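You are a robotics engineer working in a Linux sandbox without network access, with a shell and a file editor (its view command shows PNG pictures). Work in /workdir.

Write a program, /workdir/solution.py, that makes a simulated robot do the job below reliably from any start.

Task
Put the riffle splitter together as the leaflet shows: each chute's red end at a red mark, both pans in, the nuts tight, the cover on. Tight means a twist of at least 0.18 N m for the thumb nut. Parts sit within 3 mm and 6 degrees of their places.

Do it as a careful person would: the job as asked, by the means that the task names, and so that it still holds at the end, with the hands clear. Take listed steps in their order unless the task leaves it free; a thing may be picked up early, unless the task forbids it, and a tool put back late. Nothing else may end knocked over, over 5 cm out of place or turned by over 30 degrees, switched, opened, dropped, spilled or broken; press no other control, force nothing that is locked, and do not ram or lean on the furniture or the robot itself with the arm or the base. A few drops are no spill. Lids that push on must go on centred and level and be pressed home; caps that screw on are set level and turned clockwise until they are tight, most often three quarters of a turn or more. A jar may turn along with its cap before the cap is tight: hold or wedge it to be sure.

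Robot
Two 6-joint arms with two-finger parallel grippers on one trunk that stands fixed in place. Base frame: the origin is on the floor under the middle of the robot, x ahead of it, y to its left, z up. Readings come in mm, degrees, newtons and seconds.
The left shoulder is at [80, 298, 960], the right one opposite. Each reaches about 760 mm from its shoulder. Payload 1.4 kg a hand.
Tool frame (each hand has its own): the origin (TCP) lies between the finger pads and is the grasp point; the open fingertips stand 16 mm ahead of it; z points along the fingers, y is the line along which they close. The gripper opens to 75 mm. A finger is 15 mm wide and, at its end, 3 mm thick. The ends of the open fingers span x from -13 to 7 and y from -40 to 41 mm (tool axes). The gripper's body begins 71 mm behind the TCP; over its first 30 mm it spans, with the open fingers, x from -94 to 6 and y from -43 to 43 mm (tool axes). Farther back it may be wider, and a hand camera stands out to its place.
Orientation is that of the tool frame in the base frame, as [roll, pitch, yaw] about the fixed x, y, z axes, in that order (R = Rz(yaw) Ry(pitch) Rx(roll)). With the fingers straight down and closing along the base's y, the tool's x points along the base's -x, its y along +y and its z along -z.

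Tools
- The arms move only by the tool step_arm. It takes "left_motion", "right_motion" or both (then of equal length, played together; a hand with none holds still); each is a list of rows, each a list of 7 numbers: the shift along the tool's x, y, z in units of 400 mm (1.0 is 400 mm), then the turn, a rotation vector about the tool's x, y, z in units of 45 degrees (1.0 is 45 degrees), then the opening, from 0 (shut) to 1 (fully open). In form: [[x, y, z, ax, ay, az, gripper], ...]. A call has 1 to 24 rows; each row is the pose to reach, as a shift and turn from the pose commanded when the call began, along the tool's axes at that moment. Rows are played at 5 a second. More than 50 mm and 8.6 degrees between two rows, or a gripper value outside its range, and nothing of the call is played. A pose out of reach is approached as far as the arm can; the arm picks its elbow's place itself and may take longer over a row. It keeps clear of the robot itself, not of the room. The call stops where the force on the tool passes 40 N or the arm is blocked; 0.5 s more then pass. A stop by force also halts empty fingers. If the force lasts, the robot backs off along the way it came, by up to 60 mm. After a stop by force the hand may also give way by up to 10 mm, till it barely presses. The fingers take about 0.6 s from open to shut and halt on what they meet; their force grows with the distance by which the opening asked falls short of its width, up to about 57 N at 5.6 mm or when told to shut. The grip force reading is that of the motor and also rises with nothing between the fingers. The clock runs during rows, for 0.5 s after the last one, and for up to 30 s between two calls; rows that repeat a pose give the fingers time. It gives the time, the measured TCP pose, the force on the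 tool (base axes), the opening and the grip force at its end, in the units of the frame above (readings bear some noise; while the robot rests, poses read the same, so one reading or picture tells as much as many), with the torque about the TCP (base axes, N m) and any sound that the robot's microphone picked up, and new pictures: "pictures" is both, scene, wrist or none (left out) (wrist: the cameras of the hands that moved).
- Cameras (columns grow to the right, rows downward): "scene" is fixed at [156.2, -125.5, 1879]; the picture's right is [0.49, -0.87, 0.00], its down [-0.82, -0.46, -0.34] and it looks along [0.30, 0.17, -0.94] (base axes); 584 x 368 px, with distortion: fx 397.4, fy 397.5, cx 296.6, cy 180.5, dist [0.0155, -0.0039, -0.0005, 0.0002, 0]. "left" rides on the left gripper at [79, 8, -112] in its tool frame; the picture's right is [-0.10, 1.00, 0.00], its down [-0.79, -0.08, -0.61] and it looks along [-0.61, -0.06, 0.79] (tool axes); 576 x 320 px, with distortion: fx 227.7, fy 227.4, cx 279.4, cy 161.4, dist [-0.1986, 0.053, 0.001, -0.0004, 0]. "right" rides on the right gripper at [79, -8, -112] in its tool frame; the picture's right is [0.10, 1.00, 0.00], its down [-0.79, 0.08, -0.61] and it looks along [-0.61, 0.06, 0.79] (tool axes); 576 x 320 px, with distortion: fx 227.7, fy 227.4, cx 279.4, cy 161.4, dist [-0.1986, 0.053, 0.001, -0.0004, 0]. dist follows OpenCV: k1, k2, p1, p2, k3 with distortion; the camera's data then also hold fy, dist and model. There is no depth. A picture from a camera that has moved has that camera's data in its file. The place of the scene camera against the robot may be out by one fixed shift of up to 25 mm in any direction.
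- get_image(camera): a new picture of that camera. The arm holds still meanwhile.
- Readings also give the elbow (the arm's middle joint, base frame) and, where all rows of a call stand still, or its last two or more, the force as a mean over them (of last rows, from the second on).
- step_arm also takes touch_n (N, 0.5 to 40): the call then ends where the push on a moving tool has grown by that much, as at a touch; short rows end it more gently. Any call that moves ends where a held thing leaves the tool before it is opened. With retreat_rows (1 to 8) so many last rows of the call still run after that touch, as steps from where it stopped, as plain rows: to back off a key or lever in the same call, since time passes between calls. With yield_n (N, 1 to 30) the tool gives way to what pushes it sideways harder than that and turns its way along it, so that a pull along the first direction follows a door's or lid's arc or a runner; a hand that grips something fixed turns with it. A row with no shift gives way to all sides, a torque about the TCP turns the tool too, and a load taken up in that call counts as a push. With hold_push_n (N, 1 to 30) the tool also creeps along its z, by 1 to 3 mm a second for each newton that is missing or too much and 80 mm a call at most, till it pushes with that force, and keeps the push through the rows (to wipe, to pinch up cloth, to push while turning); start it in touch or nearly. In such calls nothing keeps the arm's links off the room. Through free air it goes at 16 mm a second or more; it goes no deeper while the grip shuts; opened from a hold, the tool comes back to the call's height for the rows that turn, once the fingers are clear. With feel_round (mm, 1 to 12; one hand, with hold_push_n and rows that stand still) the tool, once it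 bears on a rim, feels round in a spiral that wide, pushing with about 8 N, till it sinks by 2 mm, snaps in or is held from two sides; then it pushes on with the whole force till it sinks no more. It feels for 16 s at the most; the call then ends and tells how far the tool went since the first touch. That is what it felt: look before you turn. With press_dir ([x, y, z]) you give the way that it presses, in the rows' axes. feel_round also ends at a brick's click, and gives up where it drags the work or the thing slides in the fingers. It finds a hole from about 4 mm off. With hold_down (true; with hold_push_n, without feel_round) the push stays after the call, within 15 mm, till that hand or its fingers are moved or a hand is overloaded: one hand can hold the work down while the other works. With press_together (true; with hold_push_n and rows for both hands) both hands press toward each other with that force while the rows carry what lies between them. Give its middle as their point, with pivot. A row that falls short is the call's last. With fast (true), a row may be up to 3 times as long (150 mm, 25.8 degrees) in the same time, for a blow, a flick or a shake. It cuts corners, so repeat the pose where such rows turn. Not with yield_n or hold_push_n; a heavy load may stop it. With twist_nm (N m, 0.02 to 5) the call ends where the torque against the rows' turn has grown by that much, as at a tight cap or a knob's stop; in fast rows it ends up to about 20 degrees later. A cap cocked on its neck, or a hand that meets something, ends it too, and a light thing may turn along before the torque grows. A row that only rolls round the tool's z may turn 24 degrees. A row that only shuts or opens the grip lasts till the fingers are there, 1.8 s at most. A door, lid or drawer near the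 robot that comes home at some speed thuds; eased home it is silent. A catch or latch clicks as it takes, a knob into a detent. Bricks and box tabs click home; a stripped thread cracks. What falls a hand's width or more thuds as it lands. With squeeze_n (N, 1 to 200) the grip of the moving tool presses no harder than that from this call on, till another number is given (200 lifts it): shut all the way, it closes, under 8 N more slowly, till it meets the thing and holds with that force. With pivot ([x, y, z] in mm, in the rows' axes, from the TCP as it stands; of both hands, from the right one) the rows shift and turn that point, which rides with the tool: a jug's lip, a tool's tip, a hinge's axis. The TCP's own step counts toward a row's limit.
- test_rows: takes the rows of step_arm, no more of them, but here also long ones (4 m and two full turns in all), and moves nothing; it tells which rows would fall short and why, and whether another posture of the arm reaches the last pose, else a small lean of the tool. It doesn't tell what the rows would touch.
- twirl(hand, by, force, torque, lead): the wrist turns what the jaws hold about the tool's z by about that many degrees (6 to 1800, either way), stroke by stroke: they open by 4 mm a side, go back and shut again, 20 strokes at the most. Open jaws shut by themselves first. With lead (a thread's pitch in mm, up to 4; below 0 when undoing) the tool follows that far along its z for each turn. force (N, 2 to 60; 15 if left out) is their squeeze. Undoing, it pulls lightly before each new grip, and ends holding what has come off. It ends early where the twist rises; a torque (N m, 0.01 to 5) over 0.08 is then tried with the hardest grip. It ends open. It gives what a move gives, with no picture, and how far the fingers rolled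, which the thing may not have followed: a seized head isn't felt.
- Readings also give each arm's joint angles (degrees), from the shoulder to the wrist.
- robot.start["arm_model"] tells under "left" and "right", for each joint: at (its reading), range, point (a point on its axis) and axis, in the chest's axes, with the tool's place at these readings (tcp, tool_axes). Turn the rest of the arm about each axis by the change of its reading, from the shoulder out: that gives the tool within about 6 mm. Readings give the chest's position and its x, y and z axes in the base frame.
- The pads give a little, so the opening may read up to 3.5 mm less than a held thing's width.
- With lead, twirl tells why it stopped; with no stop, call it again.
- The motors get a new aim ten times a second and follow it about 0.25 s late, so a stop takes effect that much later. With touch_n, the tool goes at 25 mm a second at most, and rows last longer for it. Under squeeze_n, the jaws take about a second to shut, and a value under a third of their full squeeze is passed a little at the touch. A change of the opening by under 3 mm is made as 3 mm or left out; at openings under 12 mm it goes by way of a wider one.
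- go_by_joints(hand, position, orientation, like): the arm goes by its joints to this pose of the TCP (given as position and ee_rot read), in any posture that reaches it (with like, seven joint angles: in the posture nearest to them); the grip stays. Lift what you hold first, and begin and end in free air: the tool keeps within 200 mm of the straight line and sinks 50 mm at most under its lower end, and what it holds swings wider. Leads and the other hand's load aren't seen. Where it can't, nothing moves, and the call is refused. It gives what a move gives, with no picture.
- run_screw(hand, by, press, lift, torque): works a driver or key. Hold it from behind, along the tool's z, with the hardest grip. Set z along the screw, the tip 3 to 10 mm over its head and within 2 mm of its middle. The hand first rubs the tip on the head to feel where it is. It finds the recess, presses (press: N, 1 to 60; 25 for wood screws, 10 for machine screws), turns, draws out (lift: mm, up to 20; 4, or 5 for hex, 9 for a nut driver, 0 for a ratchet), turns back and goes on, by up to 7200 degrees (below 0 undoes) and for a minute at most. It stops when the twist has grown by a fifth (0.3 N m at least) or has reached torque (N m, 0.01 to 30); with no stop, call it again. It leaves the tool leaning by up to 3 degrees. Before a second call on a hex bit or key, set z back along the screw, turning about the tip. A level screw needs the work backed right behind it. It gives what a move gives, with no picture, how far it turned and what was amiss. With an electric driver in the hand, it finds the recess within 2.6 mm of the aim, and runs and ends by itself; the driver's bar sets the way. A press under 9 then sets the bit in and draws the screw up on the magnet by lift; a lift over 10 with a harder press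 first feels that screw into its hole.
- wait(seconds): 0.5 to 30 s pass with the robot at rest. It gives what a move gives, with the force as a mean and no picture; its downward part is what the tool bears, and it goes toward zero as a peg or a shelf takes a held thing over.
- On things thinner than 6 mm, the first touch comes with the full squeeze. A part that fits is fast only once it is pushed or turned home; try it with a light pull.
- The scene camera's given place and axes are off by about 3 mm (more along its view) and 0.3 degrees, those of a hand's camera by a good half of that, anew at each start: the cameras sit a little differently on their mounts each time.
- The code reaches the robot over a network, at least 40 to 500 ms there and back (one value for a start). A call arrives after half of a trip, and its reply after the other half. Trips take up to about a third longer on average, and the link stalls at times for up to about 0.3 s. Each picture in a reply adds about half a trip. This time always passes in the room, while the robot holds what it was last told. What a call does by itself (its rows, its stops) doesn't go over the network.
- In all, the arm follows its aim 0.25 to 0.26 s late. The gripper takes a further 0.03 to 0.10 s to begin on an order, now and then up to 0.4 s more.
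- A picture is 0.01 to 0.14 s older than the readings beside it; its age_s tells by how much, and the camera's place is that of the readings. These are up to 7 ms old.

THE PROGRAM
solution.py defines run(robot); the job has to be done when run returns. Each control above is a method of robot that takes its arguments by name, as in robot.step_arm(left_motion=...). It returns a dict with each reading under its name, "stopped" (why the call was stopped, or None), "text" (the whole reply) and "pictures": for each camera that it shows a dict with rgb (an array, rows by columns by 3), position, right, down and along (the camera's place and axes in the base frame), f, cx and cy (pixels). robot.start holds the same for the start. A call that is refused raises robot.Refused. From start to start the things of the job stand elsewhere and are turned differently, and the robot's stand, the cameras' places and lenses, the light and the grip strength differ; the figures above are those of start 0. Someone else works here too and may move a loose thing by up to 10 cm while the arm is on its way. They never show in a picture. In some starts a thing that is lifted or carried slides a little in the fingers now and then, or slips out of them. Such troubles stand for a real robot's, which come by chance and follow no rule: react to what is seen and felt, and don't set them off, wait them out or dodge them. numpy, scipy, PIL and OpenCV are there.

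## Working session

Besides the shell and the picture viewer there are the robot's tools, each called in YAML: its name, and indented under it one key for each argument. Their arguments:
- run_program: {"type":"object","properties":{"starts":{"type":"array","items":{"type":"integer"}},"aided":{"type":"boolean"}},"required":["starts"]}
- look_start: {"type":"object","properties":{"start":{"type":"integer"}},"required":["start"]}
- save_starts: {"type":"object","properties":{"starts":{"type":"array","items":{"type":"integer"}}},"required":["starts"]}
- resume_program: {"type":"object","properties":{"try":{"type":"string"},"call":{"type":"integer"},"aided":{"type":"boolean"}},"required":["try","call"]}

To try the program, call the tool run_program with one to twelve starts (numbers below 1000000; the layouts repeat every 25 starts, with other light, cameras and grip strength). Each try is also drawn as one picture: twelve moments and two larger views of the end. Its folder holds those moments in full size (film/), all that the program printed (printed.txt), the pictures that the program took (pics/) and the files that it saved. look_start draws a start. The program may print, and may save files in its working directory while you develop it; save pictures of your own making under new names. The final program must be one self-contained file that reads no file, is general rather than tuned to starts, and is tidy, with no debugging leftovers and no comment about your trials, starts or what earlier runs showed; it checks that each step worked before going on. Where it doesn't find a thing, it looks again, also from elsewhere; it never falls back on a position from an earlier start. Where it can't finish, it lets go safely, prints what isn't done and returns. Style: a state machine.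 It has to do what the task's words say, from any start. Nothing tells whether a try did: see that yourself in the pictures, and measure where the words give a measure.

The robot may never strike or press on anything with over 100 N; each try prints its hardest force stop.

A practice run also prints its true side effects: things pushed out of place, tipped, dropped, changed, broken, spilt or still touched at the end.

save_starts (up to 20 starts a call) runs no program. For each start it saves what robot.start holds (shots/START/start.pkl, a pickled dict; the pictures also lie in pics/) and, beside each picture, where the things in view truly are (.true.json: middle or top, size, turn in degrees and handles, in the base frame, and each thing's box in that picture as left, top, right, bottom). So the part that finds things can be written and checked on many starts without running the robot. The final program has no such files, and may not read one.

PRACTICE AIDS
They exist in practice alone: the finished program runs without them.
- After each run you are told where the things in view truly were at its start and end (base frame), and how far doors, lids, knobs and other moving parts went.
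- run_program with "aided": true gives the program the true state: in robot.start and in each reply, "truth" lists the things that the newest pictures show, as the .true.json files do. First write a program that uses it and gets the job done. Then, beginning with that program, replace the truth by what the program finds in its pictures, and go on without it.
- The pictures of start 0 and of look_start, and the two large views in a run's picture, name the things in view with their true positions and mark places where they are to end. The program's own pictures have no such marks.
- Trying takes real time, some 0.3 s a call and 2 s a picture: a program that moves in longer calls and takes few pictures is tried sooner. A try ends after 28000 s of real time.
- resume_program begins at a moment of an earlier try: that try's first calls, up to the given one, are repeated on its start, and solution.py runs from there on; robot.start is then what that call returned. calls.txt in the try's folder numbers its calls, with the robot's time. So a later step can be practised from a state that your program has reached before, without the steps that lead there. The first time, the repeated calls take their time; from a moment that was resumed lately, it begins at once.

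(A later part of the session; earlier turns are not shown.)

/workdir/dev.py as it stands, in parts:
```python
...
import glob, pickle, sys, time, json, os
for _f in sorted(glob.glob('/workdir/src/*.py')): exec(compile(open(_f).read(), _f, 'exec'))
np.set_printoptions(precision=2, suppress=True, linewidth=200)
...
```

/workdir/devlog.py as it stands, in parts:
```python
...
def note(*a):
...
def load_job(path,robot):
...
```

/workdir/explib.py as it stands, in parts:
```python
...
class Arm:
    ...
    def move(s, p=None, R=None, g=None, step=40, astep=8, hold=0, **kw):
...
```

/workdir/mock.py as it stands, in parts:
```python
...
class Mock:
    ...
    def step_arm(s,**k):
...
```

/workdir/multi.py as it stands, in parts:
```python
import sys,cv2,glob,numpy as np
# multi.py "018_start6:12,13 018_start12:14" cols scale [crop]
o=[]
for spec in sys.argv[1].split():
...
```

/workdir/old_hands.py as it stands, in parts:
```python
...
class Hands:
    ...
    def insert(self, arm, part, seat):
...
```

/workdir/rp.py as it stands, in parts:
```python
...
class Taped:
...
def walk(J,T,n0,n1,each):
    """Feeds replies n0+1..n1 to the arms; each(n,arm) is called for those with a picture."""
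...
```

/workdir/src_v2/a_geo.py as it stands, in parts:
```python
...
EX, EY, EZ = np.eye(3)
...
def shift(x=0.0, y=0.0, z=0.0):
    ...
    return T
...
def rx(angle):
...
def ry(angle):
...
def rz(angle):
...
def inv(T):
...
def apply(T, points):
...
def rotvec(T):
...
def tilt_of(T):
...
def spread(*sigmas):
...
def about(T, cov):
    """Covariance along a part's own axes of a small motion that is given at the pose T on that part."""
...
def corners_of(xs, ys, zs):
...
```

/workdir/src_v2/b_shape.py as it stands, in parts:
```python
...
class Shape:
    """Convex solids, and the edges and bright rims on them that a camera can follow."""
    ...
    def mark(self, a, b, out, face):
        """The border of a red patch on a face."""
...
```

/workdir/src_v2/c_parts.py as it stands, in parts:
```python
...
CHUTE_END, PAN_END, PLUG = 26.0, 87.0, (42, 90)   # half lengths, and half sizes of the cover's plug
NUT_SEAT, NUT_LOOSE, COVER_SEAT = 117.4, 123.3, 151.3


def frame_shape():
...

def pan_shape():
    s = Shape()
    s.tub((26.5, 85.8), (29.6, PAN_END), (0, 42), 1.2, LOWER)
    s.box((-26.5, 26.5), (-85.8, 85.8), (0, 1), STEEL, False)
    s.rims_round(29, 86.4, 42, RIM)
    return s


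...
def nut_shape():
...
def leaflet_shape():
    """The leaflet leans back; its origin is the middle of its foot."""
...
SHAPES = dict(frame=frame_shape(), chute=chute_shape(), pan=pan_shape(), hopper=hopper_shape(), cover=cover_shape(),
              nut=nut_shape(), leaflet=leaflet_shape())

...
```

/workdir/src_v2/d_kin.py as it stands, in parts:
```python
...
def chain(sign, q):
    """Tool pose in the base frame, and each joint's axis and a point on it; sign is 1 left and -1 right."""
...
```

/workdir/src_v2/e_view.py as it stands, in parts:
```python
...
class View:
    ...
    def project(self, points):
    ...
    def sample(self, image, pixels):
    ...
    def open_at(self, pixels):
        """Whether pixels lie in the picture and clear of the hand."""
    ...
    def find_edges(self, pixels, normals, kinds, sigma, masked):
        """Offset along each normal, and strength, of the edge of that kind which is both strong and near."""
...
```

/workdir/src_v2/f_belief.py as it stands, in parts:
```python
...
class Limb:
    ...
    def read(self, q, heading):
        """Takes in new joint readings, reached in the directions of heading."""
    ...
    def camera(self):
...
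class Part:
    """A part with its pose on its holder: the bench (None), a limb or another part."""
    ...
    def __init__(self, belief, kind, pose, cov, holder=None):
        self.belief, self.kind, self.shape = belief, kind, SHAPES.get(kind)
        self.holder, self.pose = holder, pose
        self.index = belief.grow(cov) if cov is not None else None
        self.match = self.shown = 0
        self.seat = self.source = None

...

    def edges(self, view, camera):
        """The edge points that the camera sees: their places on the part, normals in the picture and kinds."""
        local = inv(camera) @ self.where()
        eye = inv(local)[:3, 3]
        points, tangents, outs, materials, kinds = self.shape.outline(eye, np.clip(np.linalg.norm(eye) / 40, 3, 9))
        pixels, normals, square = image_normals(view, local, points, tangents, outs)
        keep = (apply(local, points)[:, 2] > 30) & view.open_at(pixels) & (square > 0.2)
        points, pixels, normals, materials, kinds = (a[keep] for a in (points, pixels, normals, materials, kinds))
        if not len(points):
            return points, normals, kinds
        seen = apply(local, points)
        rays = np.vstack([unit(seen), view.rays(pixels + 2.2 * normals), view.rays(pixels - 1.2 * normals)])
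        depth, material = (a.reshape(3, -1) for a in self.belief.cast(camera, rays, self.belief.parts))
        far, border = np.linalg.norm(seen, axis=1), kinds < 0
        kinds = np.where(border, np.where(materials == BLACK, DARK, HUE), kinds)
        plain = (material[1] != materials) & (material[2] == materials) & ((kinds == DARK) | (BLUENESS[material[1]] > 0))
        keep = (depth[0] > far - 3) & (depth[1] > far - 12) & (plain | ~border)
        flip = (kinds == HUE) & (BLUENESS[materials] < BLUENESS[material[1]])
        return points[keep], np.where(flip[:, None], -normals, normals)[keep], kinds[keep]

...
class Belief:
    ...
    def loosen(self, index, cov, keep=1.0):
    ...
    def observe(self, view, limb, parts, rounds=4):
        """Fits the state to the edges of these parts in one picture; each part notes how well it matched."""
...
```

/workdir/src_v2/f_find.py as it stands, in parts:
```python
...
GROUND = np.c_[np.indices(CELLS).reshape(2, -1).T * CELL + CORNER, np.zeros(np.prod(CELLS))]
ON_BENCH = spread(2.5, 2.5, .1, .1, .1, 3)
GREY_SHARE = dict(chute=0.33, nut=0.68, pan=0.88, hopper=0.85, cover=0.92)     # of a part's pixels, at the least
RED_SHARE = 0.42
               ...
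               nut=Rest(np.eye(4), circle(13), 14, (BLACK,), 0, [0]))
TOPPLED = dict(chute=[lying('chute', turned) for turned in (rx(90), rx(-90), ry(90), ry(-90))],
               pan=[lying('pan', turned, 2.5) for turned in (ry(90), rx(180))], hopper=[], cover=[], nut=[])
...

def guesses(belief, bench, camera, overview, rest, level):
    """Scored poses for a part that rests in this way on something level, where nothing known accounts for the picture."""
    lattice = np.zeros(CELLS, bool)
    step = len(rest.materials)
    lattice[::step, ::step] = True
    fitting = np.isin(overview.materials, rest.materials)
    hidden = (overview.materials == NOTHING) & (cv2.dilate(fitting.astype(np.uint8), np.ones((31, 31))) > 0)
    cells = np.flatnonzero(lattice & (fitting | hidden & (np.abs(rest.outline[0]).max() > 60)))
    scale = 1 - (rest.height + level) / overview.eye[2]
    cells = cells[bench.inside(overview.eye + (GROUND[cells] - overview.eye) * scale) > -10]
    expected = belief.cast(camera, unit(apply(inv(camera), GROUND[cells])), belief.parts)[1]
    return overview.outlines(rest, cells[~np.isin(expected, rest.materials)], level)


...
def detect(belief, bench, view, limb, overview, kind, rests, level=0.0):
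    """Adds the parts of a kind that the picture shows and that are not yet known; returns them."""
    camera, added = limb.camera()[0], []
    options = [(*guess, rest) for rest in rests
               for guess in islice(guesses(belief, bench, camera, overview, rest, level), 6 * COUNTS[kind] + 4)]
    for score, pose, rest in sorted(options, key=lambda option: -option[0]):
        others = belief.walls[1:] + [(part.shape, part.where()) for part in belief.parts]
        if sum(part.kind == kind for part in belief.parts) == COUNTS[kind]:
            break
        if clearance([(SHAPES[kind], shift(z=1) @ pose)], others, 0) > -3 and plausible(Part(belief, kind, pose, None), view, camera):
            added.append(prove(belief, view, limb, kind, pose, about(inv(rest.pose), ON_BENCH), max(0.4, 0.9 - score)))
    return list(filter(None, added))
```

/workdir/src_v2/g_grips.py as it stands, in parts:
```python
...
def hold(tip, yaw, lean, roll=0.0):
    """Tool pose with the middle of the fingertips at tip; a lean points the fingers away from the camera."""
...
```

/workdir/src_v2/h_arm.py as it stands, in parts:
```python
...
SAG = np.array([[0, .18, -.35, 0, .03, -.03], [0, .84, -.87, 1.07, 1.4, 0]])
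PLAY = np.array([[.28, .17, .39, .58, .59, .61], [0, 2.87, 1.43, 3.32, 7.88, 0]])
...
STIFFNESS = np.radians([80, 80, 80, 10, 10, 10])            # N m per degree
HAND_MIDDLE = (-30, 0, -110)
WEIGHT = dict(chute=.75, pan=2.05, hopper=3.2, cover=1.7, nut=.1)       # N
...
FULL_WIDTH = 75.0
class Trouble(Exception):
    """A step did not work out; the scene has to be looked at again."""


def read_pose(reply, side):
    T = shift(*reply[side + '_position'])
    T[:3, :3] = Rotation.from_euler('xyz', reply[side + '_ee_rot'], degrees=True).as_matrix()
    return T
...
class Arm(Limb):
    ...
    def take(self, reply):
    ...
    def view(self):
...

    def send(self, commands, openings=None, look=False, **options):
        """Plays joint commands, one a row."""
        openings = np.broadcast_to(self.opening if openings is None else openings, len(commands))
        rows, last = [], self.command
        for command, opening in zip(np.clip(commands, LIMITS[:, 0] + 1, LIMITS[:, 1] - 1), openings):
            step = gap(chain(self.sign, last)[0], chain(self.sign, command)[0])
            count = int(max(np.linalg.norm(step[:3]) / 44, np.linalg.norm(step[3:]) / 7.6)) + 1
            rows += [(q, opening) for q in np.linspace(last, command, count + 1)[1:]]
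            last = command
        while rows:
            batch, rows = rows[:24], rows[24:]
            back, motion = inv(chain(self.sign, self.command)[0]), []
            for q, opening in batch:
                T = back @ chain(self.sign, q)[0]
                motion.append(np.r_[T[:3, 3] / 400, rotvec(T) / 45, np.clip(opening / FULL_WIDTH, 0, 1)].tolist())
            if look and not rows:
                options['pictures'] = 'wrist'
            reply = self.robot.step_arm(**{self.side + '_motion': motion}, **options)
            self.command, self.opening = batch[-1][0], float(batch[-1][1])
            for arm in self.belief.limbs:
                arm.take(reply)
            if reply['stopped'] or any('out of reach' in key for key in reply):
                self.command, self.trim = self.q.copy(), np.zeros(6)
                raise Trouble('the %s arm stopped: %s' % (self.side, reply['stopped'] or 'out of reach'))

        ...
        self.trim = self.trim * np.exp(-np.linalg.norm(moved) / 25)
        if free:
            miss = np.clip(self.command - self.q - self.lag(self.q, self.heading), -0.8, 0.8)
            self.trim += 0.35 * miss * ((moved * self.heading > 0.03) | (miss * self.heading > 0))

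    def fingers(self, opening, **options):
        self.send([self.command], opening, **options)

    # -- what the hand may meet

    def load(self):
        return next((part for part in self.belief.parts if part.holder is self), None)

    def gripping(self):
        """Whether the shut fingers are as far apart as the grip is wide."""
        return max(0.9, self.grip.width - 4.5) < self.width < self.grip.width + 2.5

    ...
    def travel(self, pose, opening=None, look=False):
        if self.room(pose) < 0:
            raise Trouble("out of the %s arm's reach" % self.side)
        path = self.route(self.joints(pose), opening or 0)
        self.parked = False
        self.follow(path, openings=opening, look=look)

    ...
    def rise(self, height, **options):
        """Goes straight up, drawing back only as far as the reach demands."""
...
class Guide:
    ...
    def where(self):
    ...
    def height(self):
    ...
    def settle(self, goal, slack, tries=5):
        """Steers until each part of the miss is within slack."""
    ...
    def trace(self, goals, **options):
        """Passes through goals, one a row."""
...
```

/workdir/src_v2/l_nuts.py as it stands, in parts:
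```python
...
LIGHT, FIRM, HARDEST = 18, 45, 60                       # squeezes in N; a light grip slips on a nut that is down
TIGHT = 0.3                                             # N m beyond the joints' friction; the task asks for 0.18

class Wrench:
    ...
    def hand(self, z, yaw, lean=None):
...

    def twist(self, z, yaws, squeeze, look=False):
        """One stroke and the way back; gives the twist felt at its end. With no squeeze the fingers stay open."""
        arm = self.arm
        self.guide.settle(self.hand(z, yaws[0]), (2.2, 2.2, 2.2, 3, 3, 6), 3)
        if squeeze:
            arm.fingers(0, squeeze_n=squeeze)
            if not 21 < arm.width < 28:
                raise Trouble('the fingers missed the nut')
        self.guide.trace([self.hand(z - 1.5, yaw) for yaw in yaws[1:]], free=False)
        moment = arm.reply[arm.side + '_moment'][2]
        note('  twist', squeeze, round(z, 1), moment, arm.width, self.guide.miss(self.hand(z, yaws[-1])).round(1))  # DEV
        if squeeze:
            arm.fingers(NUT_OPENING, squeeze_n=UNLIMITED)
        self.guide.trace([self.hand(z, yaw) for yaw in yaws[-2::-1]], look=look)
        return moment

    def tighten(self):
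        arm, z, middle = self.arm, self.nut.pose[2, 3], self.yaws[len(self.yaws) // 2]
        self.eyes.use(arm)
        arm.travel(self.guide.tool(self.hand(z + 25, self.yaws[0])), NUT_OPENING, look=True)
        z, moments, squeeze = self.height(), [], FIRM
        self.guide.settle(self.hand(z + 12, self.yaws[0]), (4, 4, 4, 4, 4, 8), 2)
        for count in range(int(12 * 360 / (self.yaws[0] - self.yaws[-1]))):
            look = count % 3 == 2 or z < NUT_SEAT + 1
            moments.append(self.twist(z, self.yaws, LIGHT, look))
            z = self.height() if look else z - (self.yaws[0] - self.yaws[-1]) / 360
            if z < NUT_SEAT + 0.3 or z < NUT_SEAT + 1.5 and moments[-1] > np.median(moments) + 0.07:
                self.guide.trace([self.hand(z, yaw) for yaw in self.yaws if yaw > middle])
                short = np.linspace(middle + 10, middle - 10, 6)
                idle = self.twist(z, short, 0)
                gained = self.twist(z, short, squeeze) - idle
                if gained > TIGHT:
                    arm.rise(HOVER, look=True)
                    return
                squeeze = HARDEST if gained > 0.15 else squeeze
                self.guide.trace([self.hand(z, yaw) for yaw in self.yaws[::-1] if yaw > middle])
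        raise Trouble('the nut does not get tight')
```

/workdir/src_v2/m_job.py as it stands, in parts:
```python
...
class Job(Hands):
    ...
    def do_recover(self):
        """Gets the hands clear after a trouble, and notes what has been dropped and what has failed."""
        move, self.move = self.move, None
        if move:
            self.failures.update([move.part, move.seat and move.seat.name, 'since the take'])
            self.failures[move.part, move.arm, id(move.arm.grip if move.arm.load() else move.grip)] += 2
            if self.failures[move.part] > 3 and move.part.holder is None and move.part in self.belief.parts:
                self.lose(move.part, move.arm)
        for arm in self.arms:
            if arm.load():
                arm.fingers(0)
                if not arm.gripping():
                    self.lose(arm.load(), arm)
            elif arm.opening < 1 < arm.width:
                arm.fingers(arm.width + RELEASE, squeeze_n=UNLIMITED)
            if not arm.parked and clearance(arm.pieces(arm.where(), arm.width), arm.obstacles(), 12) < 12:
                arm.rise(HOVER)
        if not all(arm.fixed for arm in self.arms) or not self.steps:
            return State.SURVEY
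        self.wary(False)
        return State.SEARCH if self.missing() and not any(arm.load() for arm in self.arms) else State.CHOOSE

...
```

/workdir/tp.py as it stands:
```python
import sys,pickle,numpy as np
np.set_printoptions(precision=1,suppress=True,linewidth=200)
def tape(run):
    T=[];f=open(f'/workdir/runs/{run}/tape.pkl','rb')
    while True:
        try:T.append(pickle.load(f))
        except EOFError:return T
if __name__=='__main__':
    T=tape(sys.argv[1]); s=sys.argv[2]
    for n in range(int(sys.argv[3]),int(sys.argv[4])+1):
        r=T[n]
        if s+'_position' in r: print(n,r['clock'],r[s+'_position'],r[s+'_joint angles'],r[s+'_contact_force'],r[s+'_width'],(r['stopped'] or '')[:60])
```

```bash
cd /workdir; python - <<'EOF'
import re
def sub(f,a,b,n=1):
    s=open(f).read(); assert s.count(a)>=1,(f,a); assert n!=1 or s.count(a)==1,(f,a,s.count(a)); open(f,'w').write(s.replace(a,b))
f='src/h_arm.py'
s=open(f).read()
a=s.index("    def send(self"); b=s.index("    # -- what the hand may meet")
s=s[:a]+'''    def send(self, rows, look=False, **options):
        """Plays rows, each a joint command and an opening; long ones are split."""
        rows = [(np.clip(command, LIMITS[:, 0] + 1, LIMITS[:, 1] - 1), opening) for command, opening in rows]
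        while rows:
            back, motion, last = inv(chain(self.sign, self.command)[0]), [], self.command
            while rows and len(motion) < 24:
                command, opening = rows[0]
                step = gap(chain(self.sign, last)[0], chain(self.sign, command)[0])
                count = int(max(np.linalg.norm(step[:3]) / 44, np.linalg.norm(step[3:]) / 7.6)) + 1
                last, rows = last + (command - last) / count, rows[count == 1:]
                T = back @ chain(self.sign, last)[0]
                motion.append(np.r_[T[:3, 3] / 400, rotvec(T) / 45, min(opening / FULL_WIDTH, 1)].tolist())
            if look and not rows:
                options['pictures'] = 'wrist'
            reply = self.robot.step_arm(**{self.side + '_motion': motion}, **options)
            self.command, self.opening = last, opening
            for arm in self.belief.limbs:
                arm.take(reply)
            if reply['stopped']:
                self.command, self.trim = self.q.copy(), np.zeros(6)
                raise Stopped('the %s arm stopped: %s' % (self.side, reply['stopped']))
            if any('out of reach' in key for key in reply):            # the robot has given up its aim and just holds the arm
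                self.command = self.q + self.sag(self.q)

    def levers(self, q, point):
        """The lever in metres about each joint of a weight at this point of the tool."""
        tool, axes, points = chain(self.sign, q)
        return np.sum(axes * np.cross(apply(tool, point) - points, EZ), 1) / 1000

    def sag(self, q):
        return SAG[0] + SAG[1] * self.levers(q, HAND_MIDDLE)

    def lag(self, q, heading):
        load, own = self.load(), self.levers(q, HAND_MIDDLE)
        bend = WEIGHT[load.kind] * self.levers(q, apply(load.pose, load.shape.middle)) / STIFFNESS if load else 0
        return self.trim + bend + SAG[0] + SAG[1] * own + heading * (PLAY[0] + PLAY[1] * np.abs(own) + 0.1 * np.abs(bend))

    def finger_rows(self, opening):
        """Rows that work the fingers alone; before they let go, the arm stops pressing and bearing."""
        if self.opening < 1 and self.width > 0.9 and opening > 0:
            return [(self.q + self.sag(self.q), width) for width in (0, 0, opening)]
        return [(self.command, opening)]

    def fingers(self, opening, **options):
        self.send(self.finger_rows(opening), **options)

    def follow(self, path, opening=None, fingers=None, free=True, press=0.0, **options):
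        """Leads the joints through the readings of path, and by press beyond; free says that nothing is touched at its end.

        The fingers go to opening on the way, or to fingers before it.
        """
        lead = [] if fingers is None else self.finger_rows(fingers)
        opening = next(value for value in (fingers, opening, self.opening) if value is not None)
        before, slack = self.q, self.q + self.lag(self.q, 0.8 * self.heading) if self.strained else self.command
        at, command, commands, first = before, slack, [], np.zeros(6)
        for q in path:
            moving = np.abs(q - at) > 0.03
            self.heading = np.where(moving, np.sign(q - at), self.heading)
            first = np.where((first == 0) & moving, self.heading, first) if len(commands) < 3 else first
            command, at = np.where(moving, q + self.lag(q, self.heading), command), np.where(moving, q, at)
            commands.append(command)
        taut = before + self.lag(before, 0.8 * first)
        taut, self.strained = np.where(first * (taut - slack) > 0, taut, slack), not free
        self.send(lead + [(command + press, opening) for command in [taut] + commands + commands[-1:]], **options)
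        self.learn(self.q - before, free)

    def learn(self, moved, free):
        """Takes what a free move fell short as lag, and after a long move partly as an error in the command itself."""
        keep = np.exp(-np.linalg.norm(moved) / 25)
        self.trim = self.trim * keep
        if free:
            miss = self.command - self.q - self.lag(self.q, self.heading)
            miss *= (moved * self.heading > 0.03) | (miss * self.heading > 0)
            error = (1 - keep) * (0.06 * miss + 0.6 * (miss - miss.clip(-1, 1)))
            if np.abs(miss).max() > 1.2: note('  lagged', miss.round(1), round(keep, 1))  # DEV
            self.command = self.command - error
            self.trim += 0.35 * (miss - error).clip(-0.8, 0.8)

'''+s[b:]
s=s.replace('''    """A step did not work out; the scene has to be looked at again."""
''','''    """A step did not work out; the scene has to be looked at again."""


class Stopped(Trouble):
    """The robot ended a move early."""
''').replace("self.follow(path, openings=opening, look=look)","self.follow(path, opening, look=look)")
open(f,'w').write(s)
EOF
grep -n "\.send(\|openings" src/*.py
```

```text
src/h_arm.py:116:        self.send(self.finger_rows(opening), **options)
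src/h_arm.py:135:        self.send(lead + [(command + press, opening) for command in [taut] + commands + commands[-1:]], **options)
```

```bash
cd /workdir; cat > ed.py <<'EOF'
def sub(f,a,b,n=1):
    f='/workdir/src/'+f+'.py'; s=open(f).read(); assert s.count(a)>=1,(f,a); assert n!=1 or s.count(a)==1,(f,a,s.count(a)); open(f,'w').write(s.replace(a,b))
def between(f,a,b,new):
    f='/workdir/src/'+f+'.py'; s=open(f).read(); i=s.index(a); j=s.index(b,i) if b else len(s); open(f,'w').write(s[:i]+new+s[j:])
EOF
python - <<'EOF'
exec(open('/workdir/ed.py').read())
sub('h_arm','''                self.command = self.q + self.sag(self.q)
''','''                self.command = self.q + self.sag(self.q)
                if np.abs(last - self.q).max() > 9:
                    raise Stopped('the %s arm falls short' % self.side)
''')
between('l_nuts',"    def twist(self",None,'''    def twist(self, z, yaws, squeeze, look=False):
        """One stroke and the way back; gives the twist felt at its end, and whether the fingers kept their hold."""
        arm, options = self.arm, dict(fingers=0, squeeze_n=squeeze) if squeeze else {}
        self.guide.settle(self.hand(z, yaws[0]), (2.5, 2.5, 2.5, 3, 3, 6), 3)
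        with suppress(Stopped):
            self.guide.trace([self.hand(z - 1.5, yaw) for yaw in yaws[1:]], free=False, **options)
        moment, miss = arm.reply[arm.side + '_moment'][2], self.guide.miss(self.hand(z, yaws[-1]))
        held = not arm.reply['stopped'] and 23.5 < arm.width < 28 and abs(miss[0]) < 3.5
        note('  twist', squeeze, round(z, 1), moment, arm.width, miss.round(1))  # DEV
        turned = [yaw for yaw in yaws[:-1] if yaw > yaws[-1] + abs(miss[5])]
        if arm.width < 21:
            arm.fingers(NUT_OPENING)
        self.guide.trace([self.hand(z, yaw) for yaw in turned[::-1] or yaws[:1]], fingers=NUT_OPENING, look=look)
        return moment, held

    def prove(self, z):
        """Short firm strokes; says whether the nut bears their twist."""
        middle, best = self.yaws[len(self.yaws) // 2], 0.0
        short = np.linspace(middle + 10, middle - 10, 6)
        self.guide.trace([self.hand(z, yaw) for yaw in self.yaws if yaw > middle])
        idle = self.twist(z, short, 0)[0]
        for squeeze in (FIRM, HARDEST, HARDEST, HARDEST):
            moment, held = self.twist(z, short, squeeze)
            best = max(best, moment - idle)
            if best > TIGHT or held and moment - idle < 0.12:
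                break
        if best < TIGHT_ENOUGH:
            self.guide.trace([self.hand(z, yaw) for yaw in self.yaws[::-1] if yaw > middle])
        return best >= TIGHT_ENOUGH

    def tighten(self):
        arm, z, span = self.arm, self.nut.pose[2, 3], self.yaws[0] - self.yaws[-1]
        self.eyes.use(arm)
        arm.travel(self.guide.tool(self.hand(z + 25, self.yaws[0])), NUT_OPENING, look=True)
        z, moments, losses = self.height(), [], 0
        self.guide.settle(self.hand(z + 12, self.yaws[0]), (4, 4, 4, 4, 4, 8), 2)
        for count in range(int(10 * 360 / span)):
            look = count % 3 == 2 or z < NUT_SEAT + 1 or losses > 0
            moment, held = self.twist(z, self.yaws, LIGHT, look)
            moments.append(moment)
            z, losses = self.height() if look else z - PITCH * span / 360, 0 if held else losses + 1
            resisting = not held or moment > np.percentile(moments, 30) + 0.07
            if (z < NUT_SEAT + (2 if resisting else 0) or losses > 2) and self.prove(z):
                return arm.rise(HOVER, look=True)
            if losses > 4:
                break
        raise Trouble('the nut does not get tight')
''')
sub('l_nuts',"TIGHT = 0.3                                             # N m beyond the joints' friction; the task asks for 0.18",
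"TIGHT, TIGHT_ENOUGH = 0.3, 0.24                         # N m beyond the joints' friction; the task asks for 0.18\nPITCH = 1.0")
sub('m_job',"arm.fingers(arm.width + RELEASE, squeeze_n=UNLIMITED)","arm.fingers(arm.width + RELEASE)")
EOF
```

```text
(no output)
```

```bash
cd /workdir; python tp.py 021_start107 left 443 453; sed -n '444,453p' runs/021_start107/calls.txt | cut -c1-220; python - <<'EOF'
import sys; sys.path.insert(0,'/workdir')
from tp import tape
T=tape('021_start107')
for n in (449,450): print(T[n]['text'][:300])
EOF
```

```text
443 1356.2 [495.9, 39.6, 882.3] [33.3, 36.4, 0.0, 81.7, 31.5, 102.9, 21.6] [-5.4, 5.5, 0.0] 24.6 
444 1361.5 [501.2, 32.6, 883.8] [25.3, 51.6, 0.0, 53.5, 63.2, 57.7, -70.9] [-7.9, 0.7, 0.1] 17.9 
445 1363.2 [499.5, 29.0, 886.6] [25.3, 51.8, 0.0, 52.7, 63.9, 56.6, -71.0] [-1.7, 0.7, -0.8] 38.2 
446 1368.1 [496.7, 44.3, 882.1] [32.6, 36.0, 0.0, 82.4, 31.0, 102.3, 20.6] [-7.5, 6.7, -1.8] 38.2 
447 1370.7 [495.3, 40.3, 882.4] [33.2, 36.4, 0.0, 81.8, 31.5, 102.8, 21.2] [-6.8, 5.8, -1.1] 38.2 
448 1372.8 [495.3, 39.6, 882.2] [33.3, 36.4, 0.0, 81.7, 31.5, 102.9, 21.5] [-7.0, 6.1, -0.2] 24.6 
449 1379.0 [499.3, 29.3, 886.6] [25.3, 51.8, 0.0, 52.7, 64.0, 56.5, -71.4] [1.4, -0.3, 0.2] 0.0 stopped in row 20 (left hand): the held thing left the tool;
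450 1380.5 [499.0, 28.8, 886.7] [25.4, 51.7, 0.0, 52.7, 64.0, 56.4, -71.4] [0.6, -0.3, -0.1] 0.0 stopped in row 1 (left hand): the held thing left the tool; 
451 1382.8 [498.6, 28.7, 922.7] [25.4, 53.0, 0.0, 42.2, 73.5, 56.4, -71.4] [-12.7, 4.0, -3.5] 0.0 
453 1390.2 [495.9, 42.5, 960.3] [32.7, 34.6, 0.0, 66.5, 48.9, 101.3, 19.1] [7.8, -4.2, 2.1] 37.8 
444 1361.5 s step_arm
445 1363.2 s step_arm
446 1368.1 s step_arm
447 1370.7 s step_arm
448 1372.8 s step_arm
449 1379.0 s step_arm
450 1380.5 s step_arm
451 1382.8 s step_arm
452 1383.2 s get_image
453 1390.2 s step_arm
clock: 1379.0
left_position: [499.3, 29.3, 886.6]
left_ee_rot: [178.8, 35.2, 79.5]
left_contact_force: [1.4, -0.3, 0.2]
left_moment: [-0.05, 0.03, 0.03]
left_width: 0.0
left_gripper_force: 2.8
left_joint angles: [25.3, 51.8, 0.0, 52.7, 64.0, 56.5, -71.4]
left_elbow: [266.0, 202.9, 1123.0]
right_posi
clock: 1380.5
left_position: [499.0, 28.8, 886.7]
left_ee_rot: [178.9, 35.3, 79.4]
left_contact_force: [0.6, -0.3, -0.1]
left_moment: [0.06, 0.0, 0.03]
left_width: 0.0
left_gripper_force: 2.9
left_joint angles: [25.4, 51.7, 0.0, 52.7, 64.0, 56.4, -71.4]
left_elbow: [264.8, 203.0, 1123.0]
right_posit
```

```bash
cd /workdir; python - <<'EOF'
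exec(open('/workdir/ed.py').read())
sub('l_nuts','''        turned = [yaw for yaw in yaws[:-1] if yaw > yaws[-1] + abs(miss[5])]
        if arm.width < 21:
            arm.fingers(NUT_OPENING)
''','''        turned = [yaw for yaw in yaws[:-1] if yaw > yaws[-1] + np.linalg.norm(miss[3:])]
        if arm.reply['stopped']:
            with suppress(Stopped):
                arm.fingers(NUT_OPENING)
''')
# ---- toppled chutes
sub('c_parts','''def pan_shape():''','''def toppled_shape():
    """A chute that may lie any way up: a plain box, with a red patch on each of the faces that meet at the red corner."""
    s = Shape()
    s.box((-25.5, 25.5), (-7.3, 7.3), (-.5, 50.5), STEEL)
    s.box((18.2, 25.6), (-5.75, 5.75), (43.2, 50.6), RED, False)
    for T in (np.eye(4), FLIP):
        for a, b, out in (((19, 5.75), (25, 5.75), EY), ((19, -5.75), (25, -5.75), -EY), ((18.2, -4.5), (18.2, 4.5), -EX)):
            s.mark(*apply(T, [(*a, 50.5), (*b, 50.5)]), T[:3, :3] @ out, T[:3, 2])
    return s


def pan_shape():''')
sub('c_parts','''NUT_SEAT, NUT_LOOSE, COVER_SEAT = 117.4, 123.3, 151.3
''','''NUT_SEAT, NUT_LOOSE, COVER_SEAT = 117.4, 123.3, 151.3
FLIP = shift(z=25) @ ry(90) @ rz(180) @ shift(z=-25)    # swaps a chute's open top and its red end, which look much alike
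''')
sub('c_parts','''nut=nut_shape(), leaflet=leaflet_shape())''','''nut=nut_shape(), leaflet=leaflet_shape(), toppled=toppled_shape())


def lift(shape, pose):
    """The height of the highest corner of a part's underside."""
    return apply(pose, corners_of(*zip(shape.low[:2], shape.high[:2]), (0,)))[:, 2].max()''')
sub('f_belief','''        self.belief, self.kind, self.shape = belief, kind, SHAPES.get(kind)
''','''        self.belief, self.kind = belief, kind
        self.shape = SHAPES.get('toppled' if kind == 'chute' and tilt_of(pose) > 45 else kind)
''')
sub('f_belief','''    def edges(self, view, camera):
        """The edge points''','''    def unsettle(self, cov):
        """Adds doubt that is given along the bench's axes."""
        pose = self.where()
        self.belief.loosen(self.index, about(inv(pose) @ shift(*apply(pose, self.shape.middle * (1, 1, tilt_of(pose) > 45))), cov))

    def edges(self, view, camera):
        """The edge points''')
sub('f_find',"for turned in (rx(90), rx(-90), ry(90), ry(-90))],","for turned in (rx(90), ry(90), ry(-90))],")
sub('f_find','''            added.append(prove(belief, view, limb, kind, pose, about(inv(rest.pose), ON_BENCH), max(0.4, 0.9 - score)))''',
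'''            doubt = about(inv(rest.pose), ON_BENCH if rest is UPRIGHT[kind] else TUMBLED)
            added.append(prove(belief, view, limb, kind, pose, doubt, max(0.4, 0.9 - score)))''')
sub('f_find',"ON_BENCH = spread(2.5, 2.5, .1, .1, .1, 3)\n","ON_BENCH, TUMBLED = spread(2.5, 2.5, .1, .1, .1, 3), spread(2.5, 2.5, .6, 1.2, 1.2, 3)\n")
sub('f_find','''def guesses(''','''def rims_shown(belief, view, camera, pose):
    """The share of the rims round its open top that a chute at pose shows; None if that top is not in view."""
    points, normals, kinds = Part(belief, 'chute', pose, None).edges(view, camera)
    rims = kinds == RIDGE
    if rims.sum() < 12:
        return None
    pixels = view.project(apply(inv(camera) @ pose, points[rims]))
    return np.mean(view.find_edges(pixels, normals[rims], kinds[rims], np.full(rims.sum(), 1.2), True)[1] > 0.08)


def guesses(''')
EOF
sed -n 75,114p src/a_geo.py; python - <<'EOF'
exec(open('/workdir/dev.py').read())
print(apply(FLIP,[(25,0,50),(0,0,50),(25,7,25)]), FLIP@FLIP)
EOF
ls runs/021_start101/states | grep -E "^04[4-7]"; ls runs/021_start104/states | tail -70 | tr '\n' ' '; grep -n "MOVE chute" runs/021_start104/log.txt | tail -12 | cut -c1-120
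```

```text
def yaw_of(T):
    return float(np.degrees(np.arctan2(T[1, 0] - T[0, 1], T[0, 0] + T[1, 1])))


def tilt_of(T):
    return float(np.degrees(np.arccos(np.clip(T[2, 2], -1, 1))))


def wrap(angle, period=360.0):
    return (angle + period / 2) % period - period / 2


def flat(x, y, z, yaw):
    return shift(x, y, z) @ rz(yaw)


def skew(v):
    return np.array([[0, -v[2], v[1]], [v[2], 0, -v[0]], [-v[1], v[0], 0.0]])


def lever(source, target):
    """Matrix that re-expresses a nudge about the point source as one about the point target."""
    M = np.eye(6)
    M[:3, 3:] = -skew(np.asarray(target) - source) * np.radians(1)
    return M


def spread(*sigmas):
    return np.diag(np.square(np.array(sigmas, float)))


def about(T, cov):
    """Covariance along a part's own axes of a small motion that is given at the pose T on that part."""
    M = block_diag(T[:3, :3], T[:3, :3])
    M = lever(T[:3, 3], np.zeros(3)) @ M
    return M @ cov @ M.T


def corners_of(xs, ys, zs):
    return np.array([(x, y, z) for x in xs for y in ys for z in zs], float)
[[25.  0. 50.]
 [25.  0. 25.]
 [ 0. -7. 50.]] [[ 1.  0.  0.  0.]
 [-0.  1.  0. -0.]
 [ 0. -0.  1.  0.]
 [ 0.  0.  0.  1.]]
0447_CHOOSE.pkl
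0447_SEARCH.pkl
0449_CHOOSE.pkl
0449_TAKE.pkl
0459_SET_DOWN.pkl
0467_CHOOSE.pkl
0467_TAKE.pkl
0474_FIT.pkl
1073_FIT.pkl 1125_RECOVER.pkl 1126_CHOOSE.pkl 1126_FIT.pkl 1181_RECOVER.pkl 1182_CHOOSE.pkl 1182_SET_DOWN.pkl 1190_RECOVER.pkl 1190_SEARCH.pkl 1209_CHOOSE.pkl 1209_TAKE.pkl 1215_RECOVER.pkl 1215_SEARCH.pkl 1237_CHOOSE.pkl 1237_TAKE.pkl 1245_FIT.pkl 1258_CHOOSE.pkl 1258_TAKE.pkl 1266_SET_DOWN.pkl 1271_CHOOSE.pkl 1271_TAKE.pkl 1283_FIT.pkl 1316_CHOOSE.pkl 1316_TAKE.pkl 1322_SET_DOWN.pkl 1329_CHOOSE.pkl 1329_TAKE.pkl 1337_FIT.pkl 1348_CHOOSE.pkl 1348_TAKE.pkl 1355_SET_DOWN.pkl 1360_CHOOSE.pkl 1360_TAKE.pkl 1367_FIT.pkl 1380_CHOOSE.pkl 1380_TAKE.pkl 1385_SET_DOWN.pkl 1390_CHOOSE.pkl 1390_TAKE.pkl 1398_FIT.pkl 1411_CHOOSE.pkl 1411_TAKE.pkl 1418_FIT.pkl 1430_CHOOSE.pkl 1430_TAKE.pkl 1436_SET_DOWN.pkl 1443_CHOOSE.pkl 1443_TAKE.pkl 1453_FIT.pkl 1464_CHOOSE.pkl 1464_TAKE.pkl 1471_SET_DOWN.pkl 1478_CHOOSE.pkl 1478_TAKE.pkl 1484_SET_DOWN.pkl 1490_CHOOSE.pkl 1490_TAKE.pkl 1496_FIT.pkl 1509_CHOOSE.pkl 1509_TAKE.pkl 1518_SET_DOWN.pkl 1524_CHOOSE.pkl 1524_TAKE.pkl 1533_FIT.pkl 1544_CHOOSE.pkl 1544_SEARCH.pkl 1564_CHOOSE.pkl 1564_SEARCH.pkl 1584_CHOOSE.pkl 1584_SEARCH.pkl 1137:[1329 4264s 6976r] MOVE chute [509. 181.  -0.] left to chute 5 cost 1.8 lean 38 along 0.0
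1154:[1348 4319s 7059r] MOVE chute [439. 225.   0.] left to [455. 183.] cost 2.8 lean 10 along 0.0
1167:[1360 4354s 7107r] MOVE chute [453. 183.   0.] left to chute 3 cost 2.1 lean 38 along 0.0
1184:[1380 4412s 7194r] MOVE chute [539. 243.  -0.] left to [539. 217.] cost 3.1 lean 10 along 0.0
1197:[1390 4441s 7240r] MOVE chute [536. 215.   0.] left to chute 1 cost 2.5 lean 30 along 0.0
1215:[1411 4504s 7339r] MOVE chute [512. 391.   0.] left to chute 2 cost 0.7 lean 30 along 0.0
1233:[1430 4558s 7449r] MOVE chute [405. -23.   7.] right to [426. 148.] cost 8.7 lean -45 along 0.0
1246:[1443 4601s 7526r] MOVE chute [430. 145.  -0.] left to chute 4 cost 0.9 lean 38 along 0.0
1277:[1478 4704s 7714r] MOVE chute [ 405. -118.    7.] right to [ 453. -237.] cost 7.9 lean -45 along 0.0
1293:[1490 4745s 7782r] MOVE chute [ 454. -237.    0.] right to chute 8 cost 0.7 lean 30 along 0.0
1315:[1509 4800s 7892r] MOVE chute [387.  71.   7.] right to [426. 148.] cost 8.3 lean -45 along 0.0
1333:[1524 4843s 7951r] MOVE chute [428. 148.   0.] right to chute 10 cost 0.7 lean 30 along 0.0
```

```bash
cd /workdir; python - <<'EOF'
exec(open('/workdir/ed.py').read())
sub('f_belief',"shift(*apply(pose, self.shape.middle * (1, 1, tilt_of(pose) > 45))), cov))","shift(*apply(pose, self.shape.middle)), cov))")
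EOF
cat > t49.py <<'EOF'
exec(open('/workdir/rp.py').read())
note=lambda *a:None
class Done(Exception): pass
for st in sys.argv[1:]:
    run='021_start'+st; T=tape(run); out=[]
    fs=sorted(glob.glob(f'runs/{run}/states/*_TAKE.pkl'))
    if st=='104': fs=fs[-14:]
    for f in fs:
        n=int(os.path.basename(f)[:4]); R=ROB[0]=Taped(T,n,n+4); J=load_job(f,R); part=J.move.part
        if part.kind!='chute' or tilt_of(part.where())>20: continue
        part.shape=SHAPES['toppled']
        def each(n,arm):
            v=arm.view(); part.unsettle(RESTING*9); J.belief.observe(v,arm,J.belief.parts)
            r=rims_shown(J.belief,v,arm.camera()[0],part.where()); out.append('%d:%.2f/%s'%(n,part.match,'-' if r is None else '%.2f'%r)); raise Done
        try: walk(J,T,n,n+4,each)
        except Done: pass
    print(st,' '.join(out),flush=True)
EOF
(python t49.py 100 101 102 104 106 > tmp/o1.txt 2>&1 &  python t49.py 107 108 110 114 123 124 > tmp/o2.txt 2>&1; wait); cat tmp/o1.txt tmp/o2.txt
```

```text
100 69:0.72/1.00 87:0.60/1.00 103:0.57/1.00 121:0.66/1.00 137:0.63/0.61 154:0.70/1.00 173:0.58/1.00 186:0.72/1.00 202:0.79/1.00 218:0.79/1.00
101 19:0.21/0.39 115:0.36/1.00 129:0.48/1.00 145:0.52/1.00 162:0.70/0.89 190:0.35/0.94 204:0.57/0.89 235:0.28/0.50 254:0.48/0.89 275:0.28/0.56 323:0.49/1.00 341:0.51/1.00 373:0.44/0.83 391:0.38/1.00 470:0.42/0.17
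102 82:0.64/1.00 100:0.59/0.56 121:0.22/1.00 139:0.92/1.00 157:0.53/0.85 166:0.59/0.95 183:0.56/1.00 198:0.56/1.00 216:0.63/1.00 234:0.29/0.90 281:0.65/1.00 295:0.56/1.00
104 1318:0.73/1.00 1331:0.58/1.00 1349:0.62/1.00 1362:0.73/1.00 1381:0.55/1.00 1392:0.73/1.00 1412:0.68/1.00 1447:0.54/0.72 1492:0.63/1.00 1526:0.58/0.06
106 133:0.53/1.00 158:0.75/1.00 173:0.53/1.00 222:0.67/1.00 240:0.63/1.00 257:0.52/0.39 272:0.60/1.00 290:0.73/0.11 305:0.55/0.56 318:0.63/1.00 333:0.77/1.00 351:0.70/0.94 367:0.49/0.89
107 74:0.68/0.83 91:0.49/1.00 108:0.56/1.00 129:0.89/1.00 146:0.81/1.00 161:0.61/1.00 177:0.47/1.00 198:0.43/1.00 218:0.83/1.00 239:0.43/0.39 255:0.63/1.00
108 192:0.49/1.00 211:0.45/0.28 227:0.65/0.67 247:0.49/0.67 264:0.70/0.94 288:0.47/1.00 296:0.45/1.00 313:0.60/1.00 328:0.47/1.00 350:0.52/0.61 364:0.61/1.00 386:0.48/1.00 403:0.60/1.00
110 101:0.49/0.89 118:0.37/1.00 134:0.60/1.00 146:0.47/1.00 162:0.45/1.00 174:0.63/1.00 242:0.45/1.00 257:0.56/1.00 275:0.56/1.00 289:0.66/1.00 307:0.60/1.00 332:0.76/1.00 348:0.52/0.78 355:0.58/0.83 370:0.60/1.00
114 17:0.47/0.94 85:0.50/1.00 102:0.56/1.00 120:0.49/1.00 137:0.52/0.17 154:0.55/0.61 171:0.57/1.00 186:0.58/1.00 200:0.57/1.00 216:0.81/1.00 232:0.60/1.00 246:0.56/1.00
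123 18:0.48/1.00 122:0.38/1.00 142:0.43/0.28 159:0.51/1.00 176:0.73/0.95 194:0.73/1.00 212:0.76/1.00 228:0.69/0.78 251:0.67/1.00 266:0.55/0.95 291:0.89/1.00 304:0.58/1.00
124 220:0.47/0.72 235:0.60/1.00 259:0.60/0.83 281:0.63/1.00 295:0.58/1.00 317:0.77/1.00 334:0.62/1.00 350:0.53/0.33 362:0.60/1.00 377:0.75/0.80 389:0.54/1.00 407:0.73/0.78 421:0.63/1.00
```

```bash
cd /workdir; python - <<'EOF'
exec(open('/workdir/ed.py').read())
between('f_find',"    pixels = view.project(apply(inv(camera) @ pose, points[rims]))","\n\ndef guesses",'''    tries = (view.project(apply(inv(camera) @ pose, points[rims] + y * EY)) for y in (-2, -1, 0, 1, 2))
    return max(np.mean(view.find_edges(pixels, normals[rims], kinds[rims], np.ones(len(pixels)), True)[1] > 0.08) for pixels in tries)
''')
EOF
(python t49.py 100 101 102 104 106 > tmp/o1.txt 2>&1 &  python t49.py 107 108 110 114 123 124 > tmp/o2.txt 2>&1; wait); cat tmp/o1.txt tmp/o2.txt | tr ' ' '\n' | awk -F/ 'NF==1{printf "\n%s ",$0} NF==2 && $2<0.75{printf "%s ",$0}'
```

```text
100 
101 19:0.21/0.39 470:0.42/0.17 
102 100:0.59/0.61 
104 1447:0.54/0.72 1526:0.58/0.06 
106 257:0.52/0.61 290:0.73/0.11 305:0.55/0.56 
107 239:0.43/0.50 
108 211:0.45/0.44 247:0.49/0.67 
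110 
114 137:0.52/0.22 
123 142:0.43/0.33 
124 350:0.53/0.39 
```

```bash
cd /workdir; grep -hE "^\[(290|257) .* pic " runs/021_start106/log.txt | cut -c1-60; grep -hE "^\[137 .* pic " runs/021_start114/log.txt | cut -c1-60;  grep -hE "^\[142 .* pic " runs/021_start123/log.txt | cut -c1-60; grep -hE "^\[350 .* pic " runs/021_start124/log.txt | cut -c1-60;  grep -hE "^\[211 .* pic " runs/021_start108/log.txt | cut -c1-60; grep -hE "^\[1526 .* pic " runs/021_start104/log.txt | cut -c1-60
```

```text
[257 650s 1389r] pic 88 confirm fr:120/0.72 ch:61/0.43 ch:23
[290 741s 1563r] pic 98 confirm ch:65/0.63 ch:30/0.73 ch:4/1
[137 396s 847r] pic 63 confirm fr:53/0.81 ch:30/0.73 ch:32/0
[142 426s 871r] pic 61 confirm fr:142/0.86 ch:63/0.35 ch:45/
[350 896s 2042r] pic 128 confirm fr:60/0.70 pa:16/0.12 ch:57
[211 506s 1200r] pic 87 confirm fr:18/1.00 ch:65/0.52 ch:8/1
[1526 4852s 7957r] pic 411 confirm fr:59/0.83 pa:9/1.00 ch:7
```

```bash
cd /workdir; python multi.py "021_start106:88,98 021_start114:63 021_start123:61 021_start124:128 021_start104:411" 3 1.5 "(440,780,280,640)"
```

```text
(no output)
```

View /workdir/tmp/a.png

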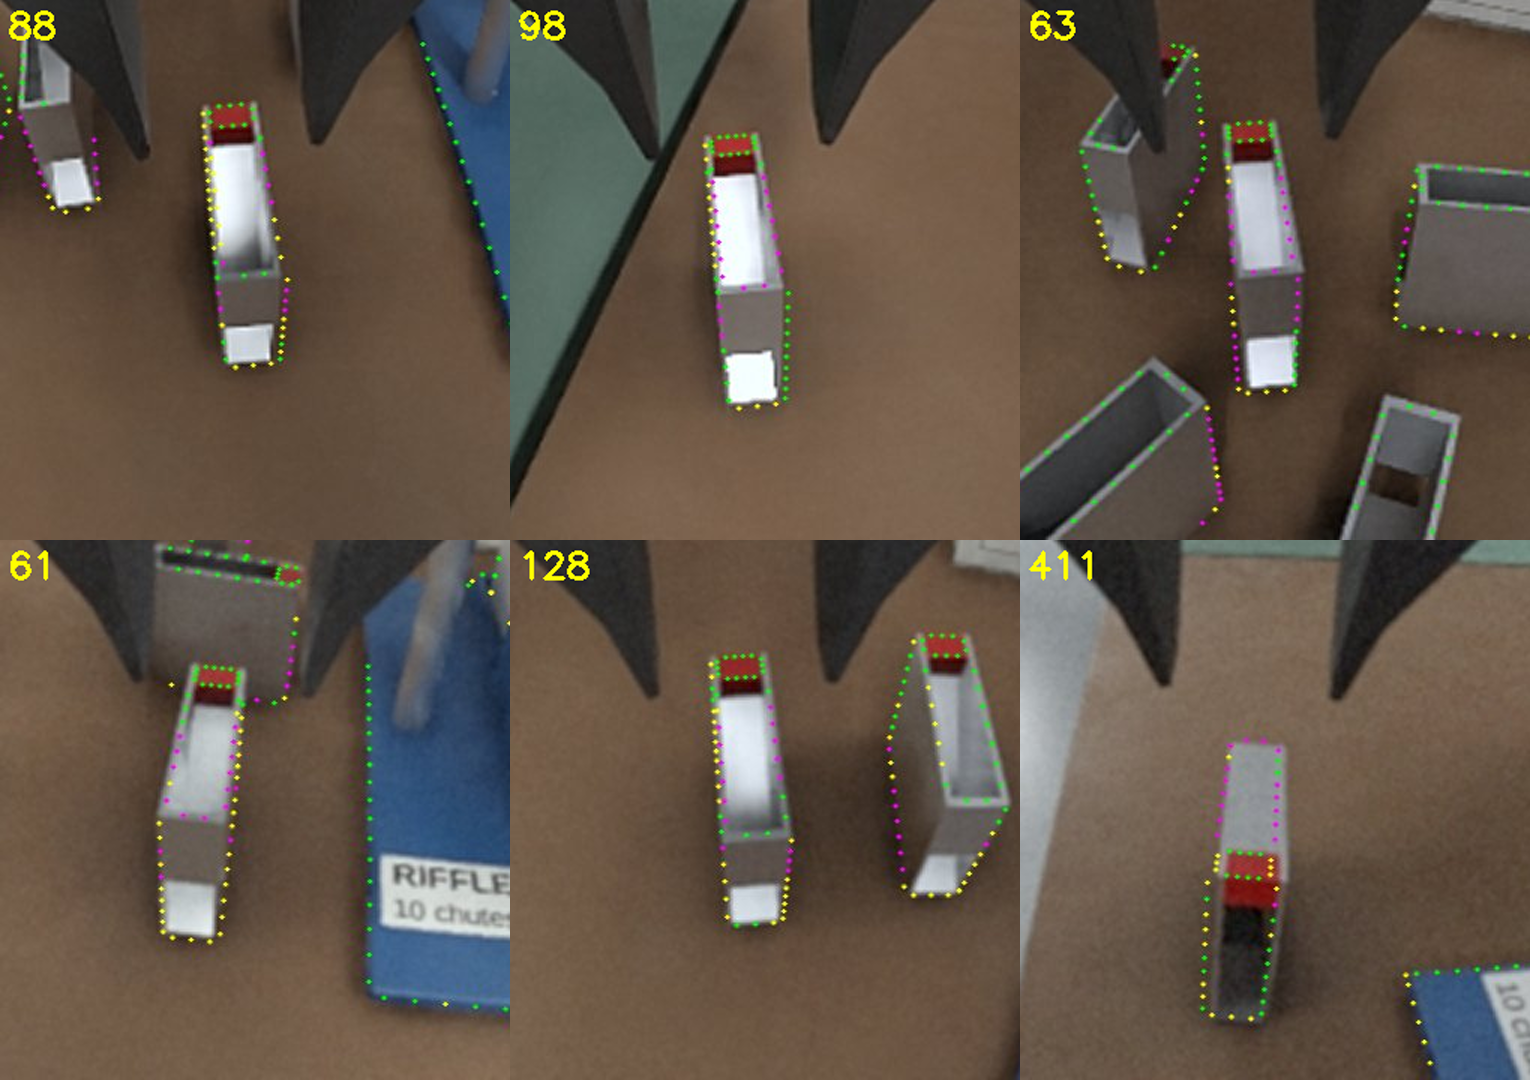

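```bash
cd /workdir; python - <<'EOF'
exec(open('/workdir/ed.py').read())
between('f_find',"def rims_shown","\n\ndef guesses",'''def openness(belief, view, camera, pose):
    """Over 1 if a chute at pose shows an open top, by its thin rims or by an uneven look; None if that top is not in view."""
    points, normals, kinds = Part(belief, 'chute', pose, None).edges(view, camera)
    rims, local = kinds == RIDGE, inv(camera) @ pose
    if rims.sum() < 12:
        return None
    tries = (view.project(apply(local, points[rims] + y * EY)) for y in (-2, -1, 0, 1, 2))
    shown = max(np.mean(view.find_edges(pixels, normals[rims], kinds[rims], np.ones(len(pixels)), True)[1] > 0.08) for pixels in tries)
    inside = view.project(apply(local, corners_of(np.linspace(-21, 15, 19), np.linspace(-4, 4, 5), (50,))))
    dark, bright = np.percentile(view.sample(view.light, inside[view.open_at(inside)][None]).mean(-1) + 5, (6, 94))
    return shown, np.log(bright / dark)
''')
EOF
sed -i "s/r=rims_shown(J.belief,v,arm.camera()\[0\],part.where()); out.append('%d:%.2f\/%s'%(n,part.match,'-' if r is None else '%.2f'%r))/r=openness(J.belief,v,arm.camera()[0],part.where()); out.append('%d:%.2f\/%.2f'%(n,r[1],r[0]))/" t49.py
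(python t49.py 100 101 102 104 106 > tmp/o1.txt 2>&1 &  python t49.py 107 108 110 114 123 124 > tmp/o2.txt 2>&1; wait); cat tmp/o1.txt tmp/o2.txt | tr ' ' '\n' | awk -F/ 'NF==1{printf "\n%s ",$0} NF==2 && $2<0.8{printf "%s ",$0}'; cat tmp/o1.txt tmp/o2.txt | tr ' ' '\n' | grep : | cut -d: -f2 | sort -n | head -14 | tr '\n' ' '
```

```text
100 137:3.69/0.78 
101 19:3.15/0.39 470:0.29/0.17 
102 100:3.55/0.61 
104 1447:1.01/0.72 1526:0.11/0.06 
106 257:3.88/0.61 290:3.81/0.11 305:3.92/0.56 
107 239:3.94/0.50 
108 211:3.79/0.44 247:3.43/0.67 
110 
114 137:3.78/0.22 154:3.70/0.78 
123 142:3.57/0.33 228:0.75/0.78 
124 350:3.07/0.39 407:1.71/0.78 0.11/0.06 0.29/0.17 0.46/1.00 0.54/1.00 0.63/1.00 0.65/1.00 0.69/1.00 0.70/0.95 0.70/1.00 0.71/1.00 0.74/1.00 0.75/0.78 0.77/1.00 0.77/1.00 
```

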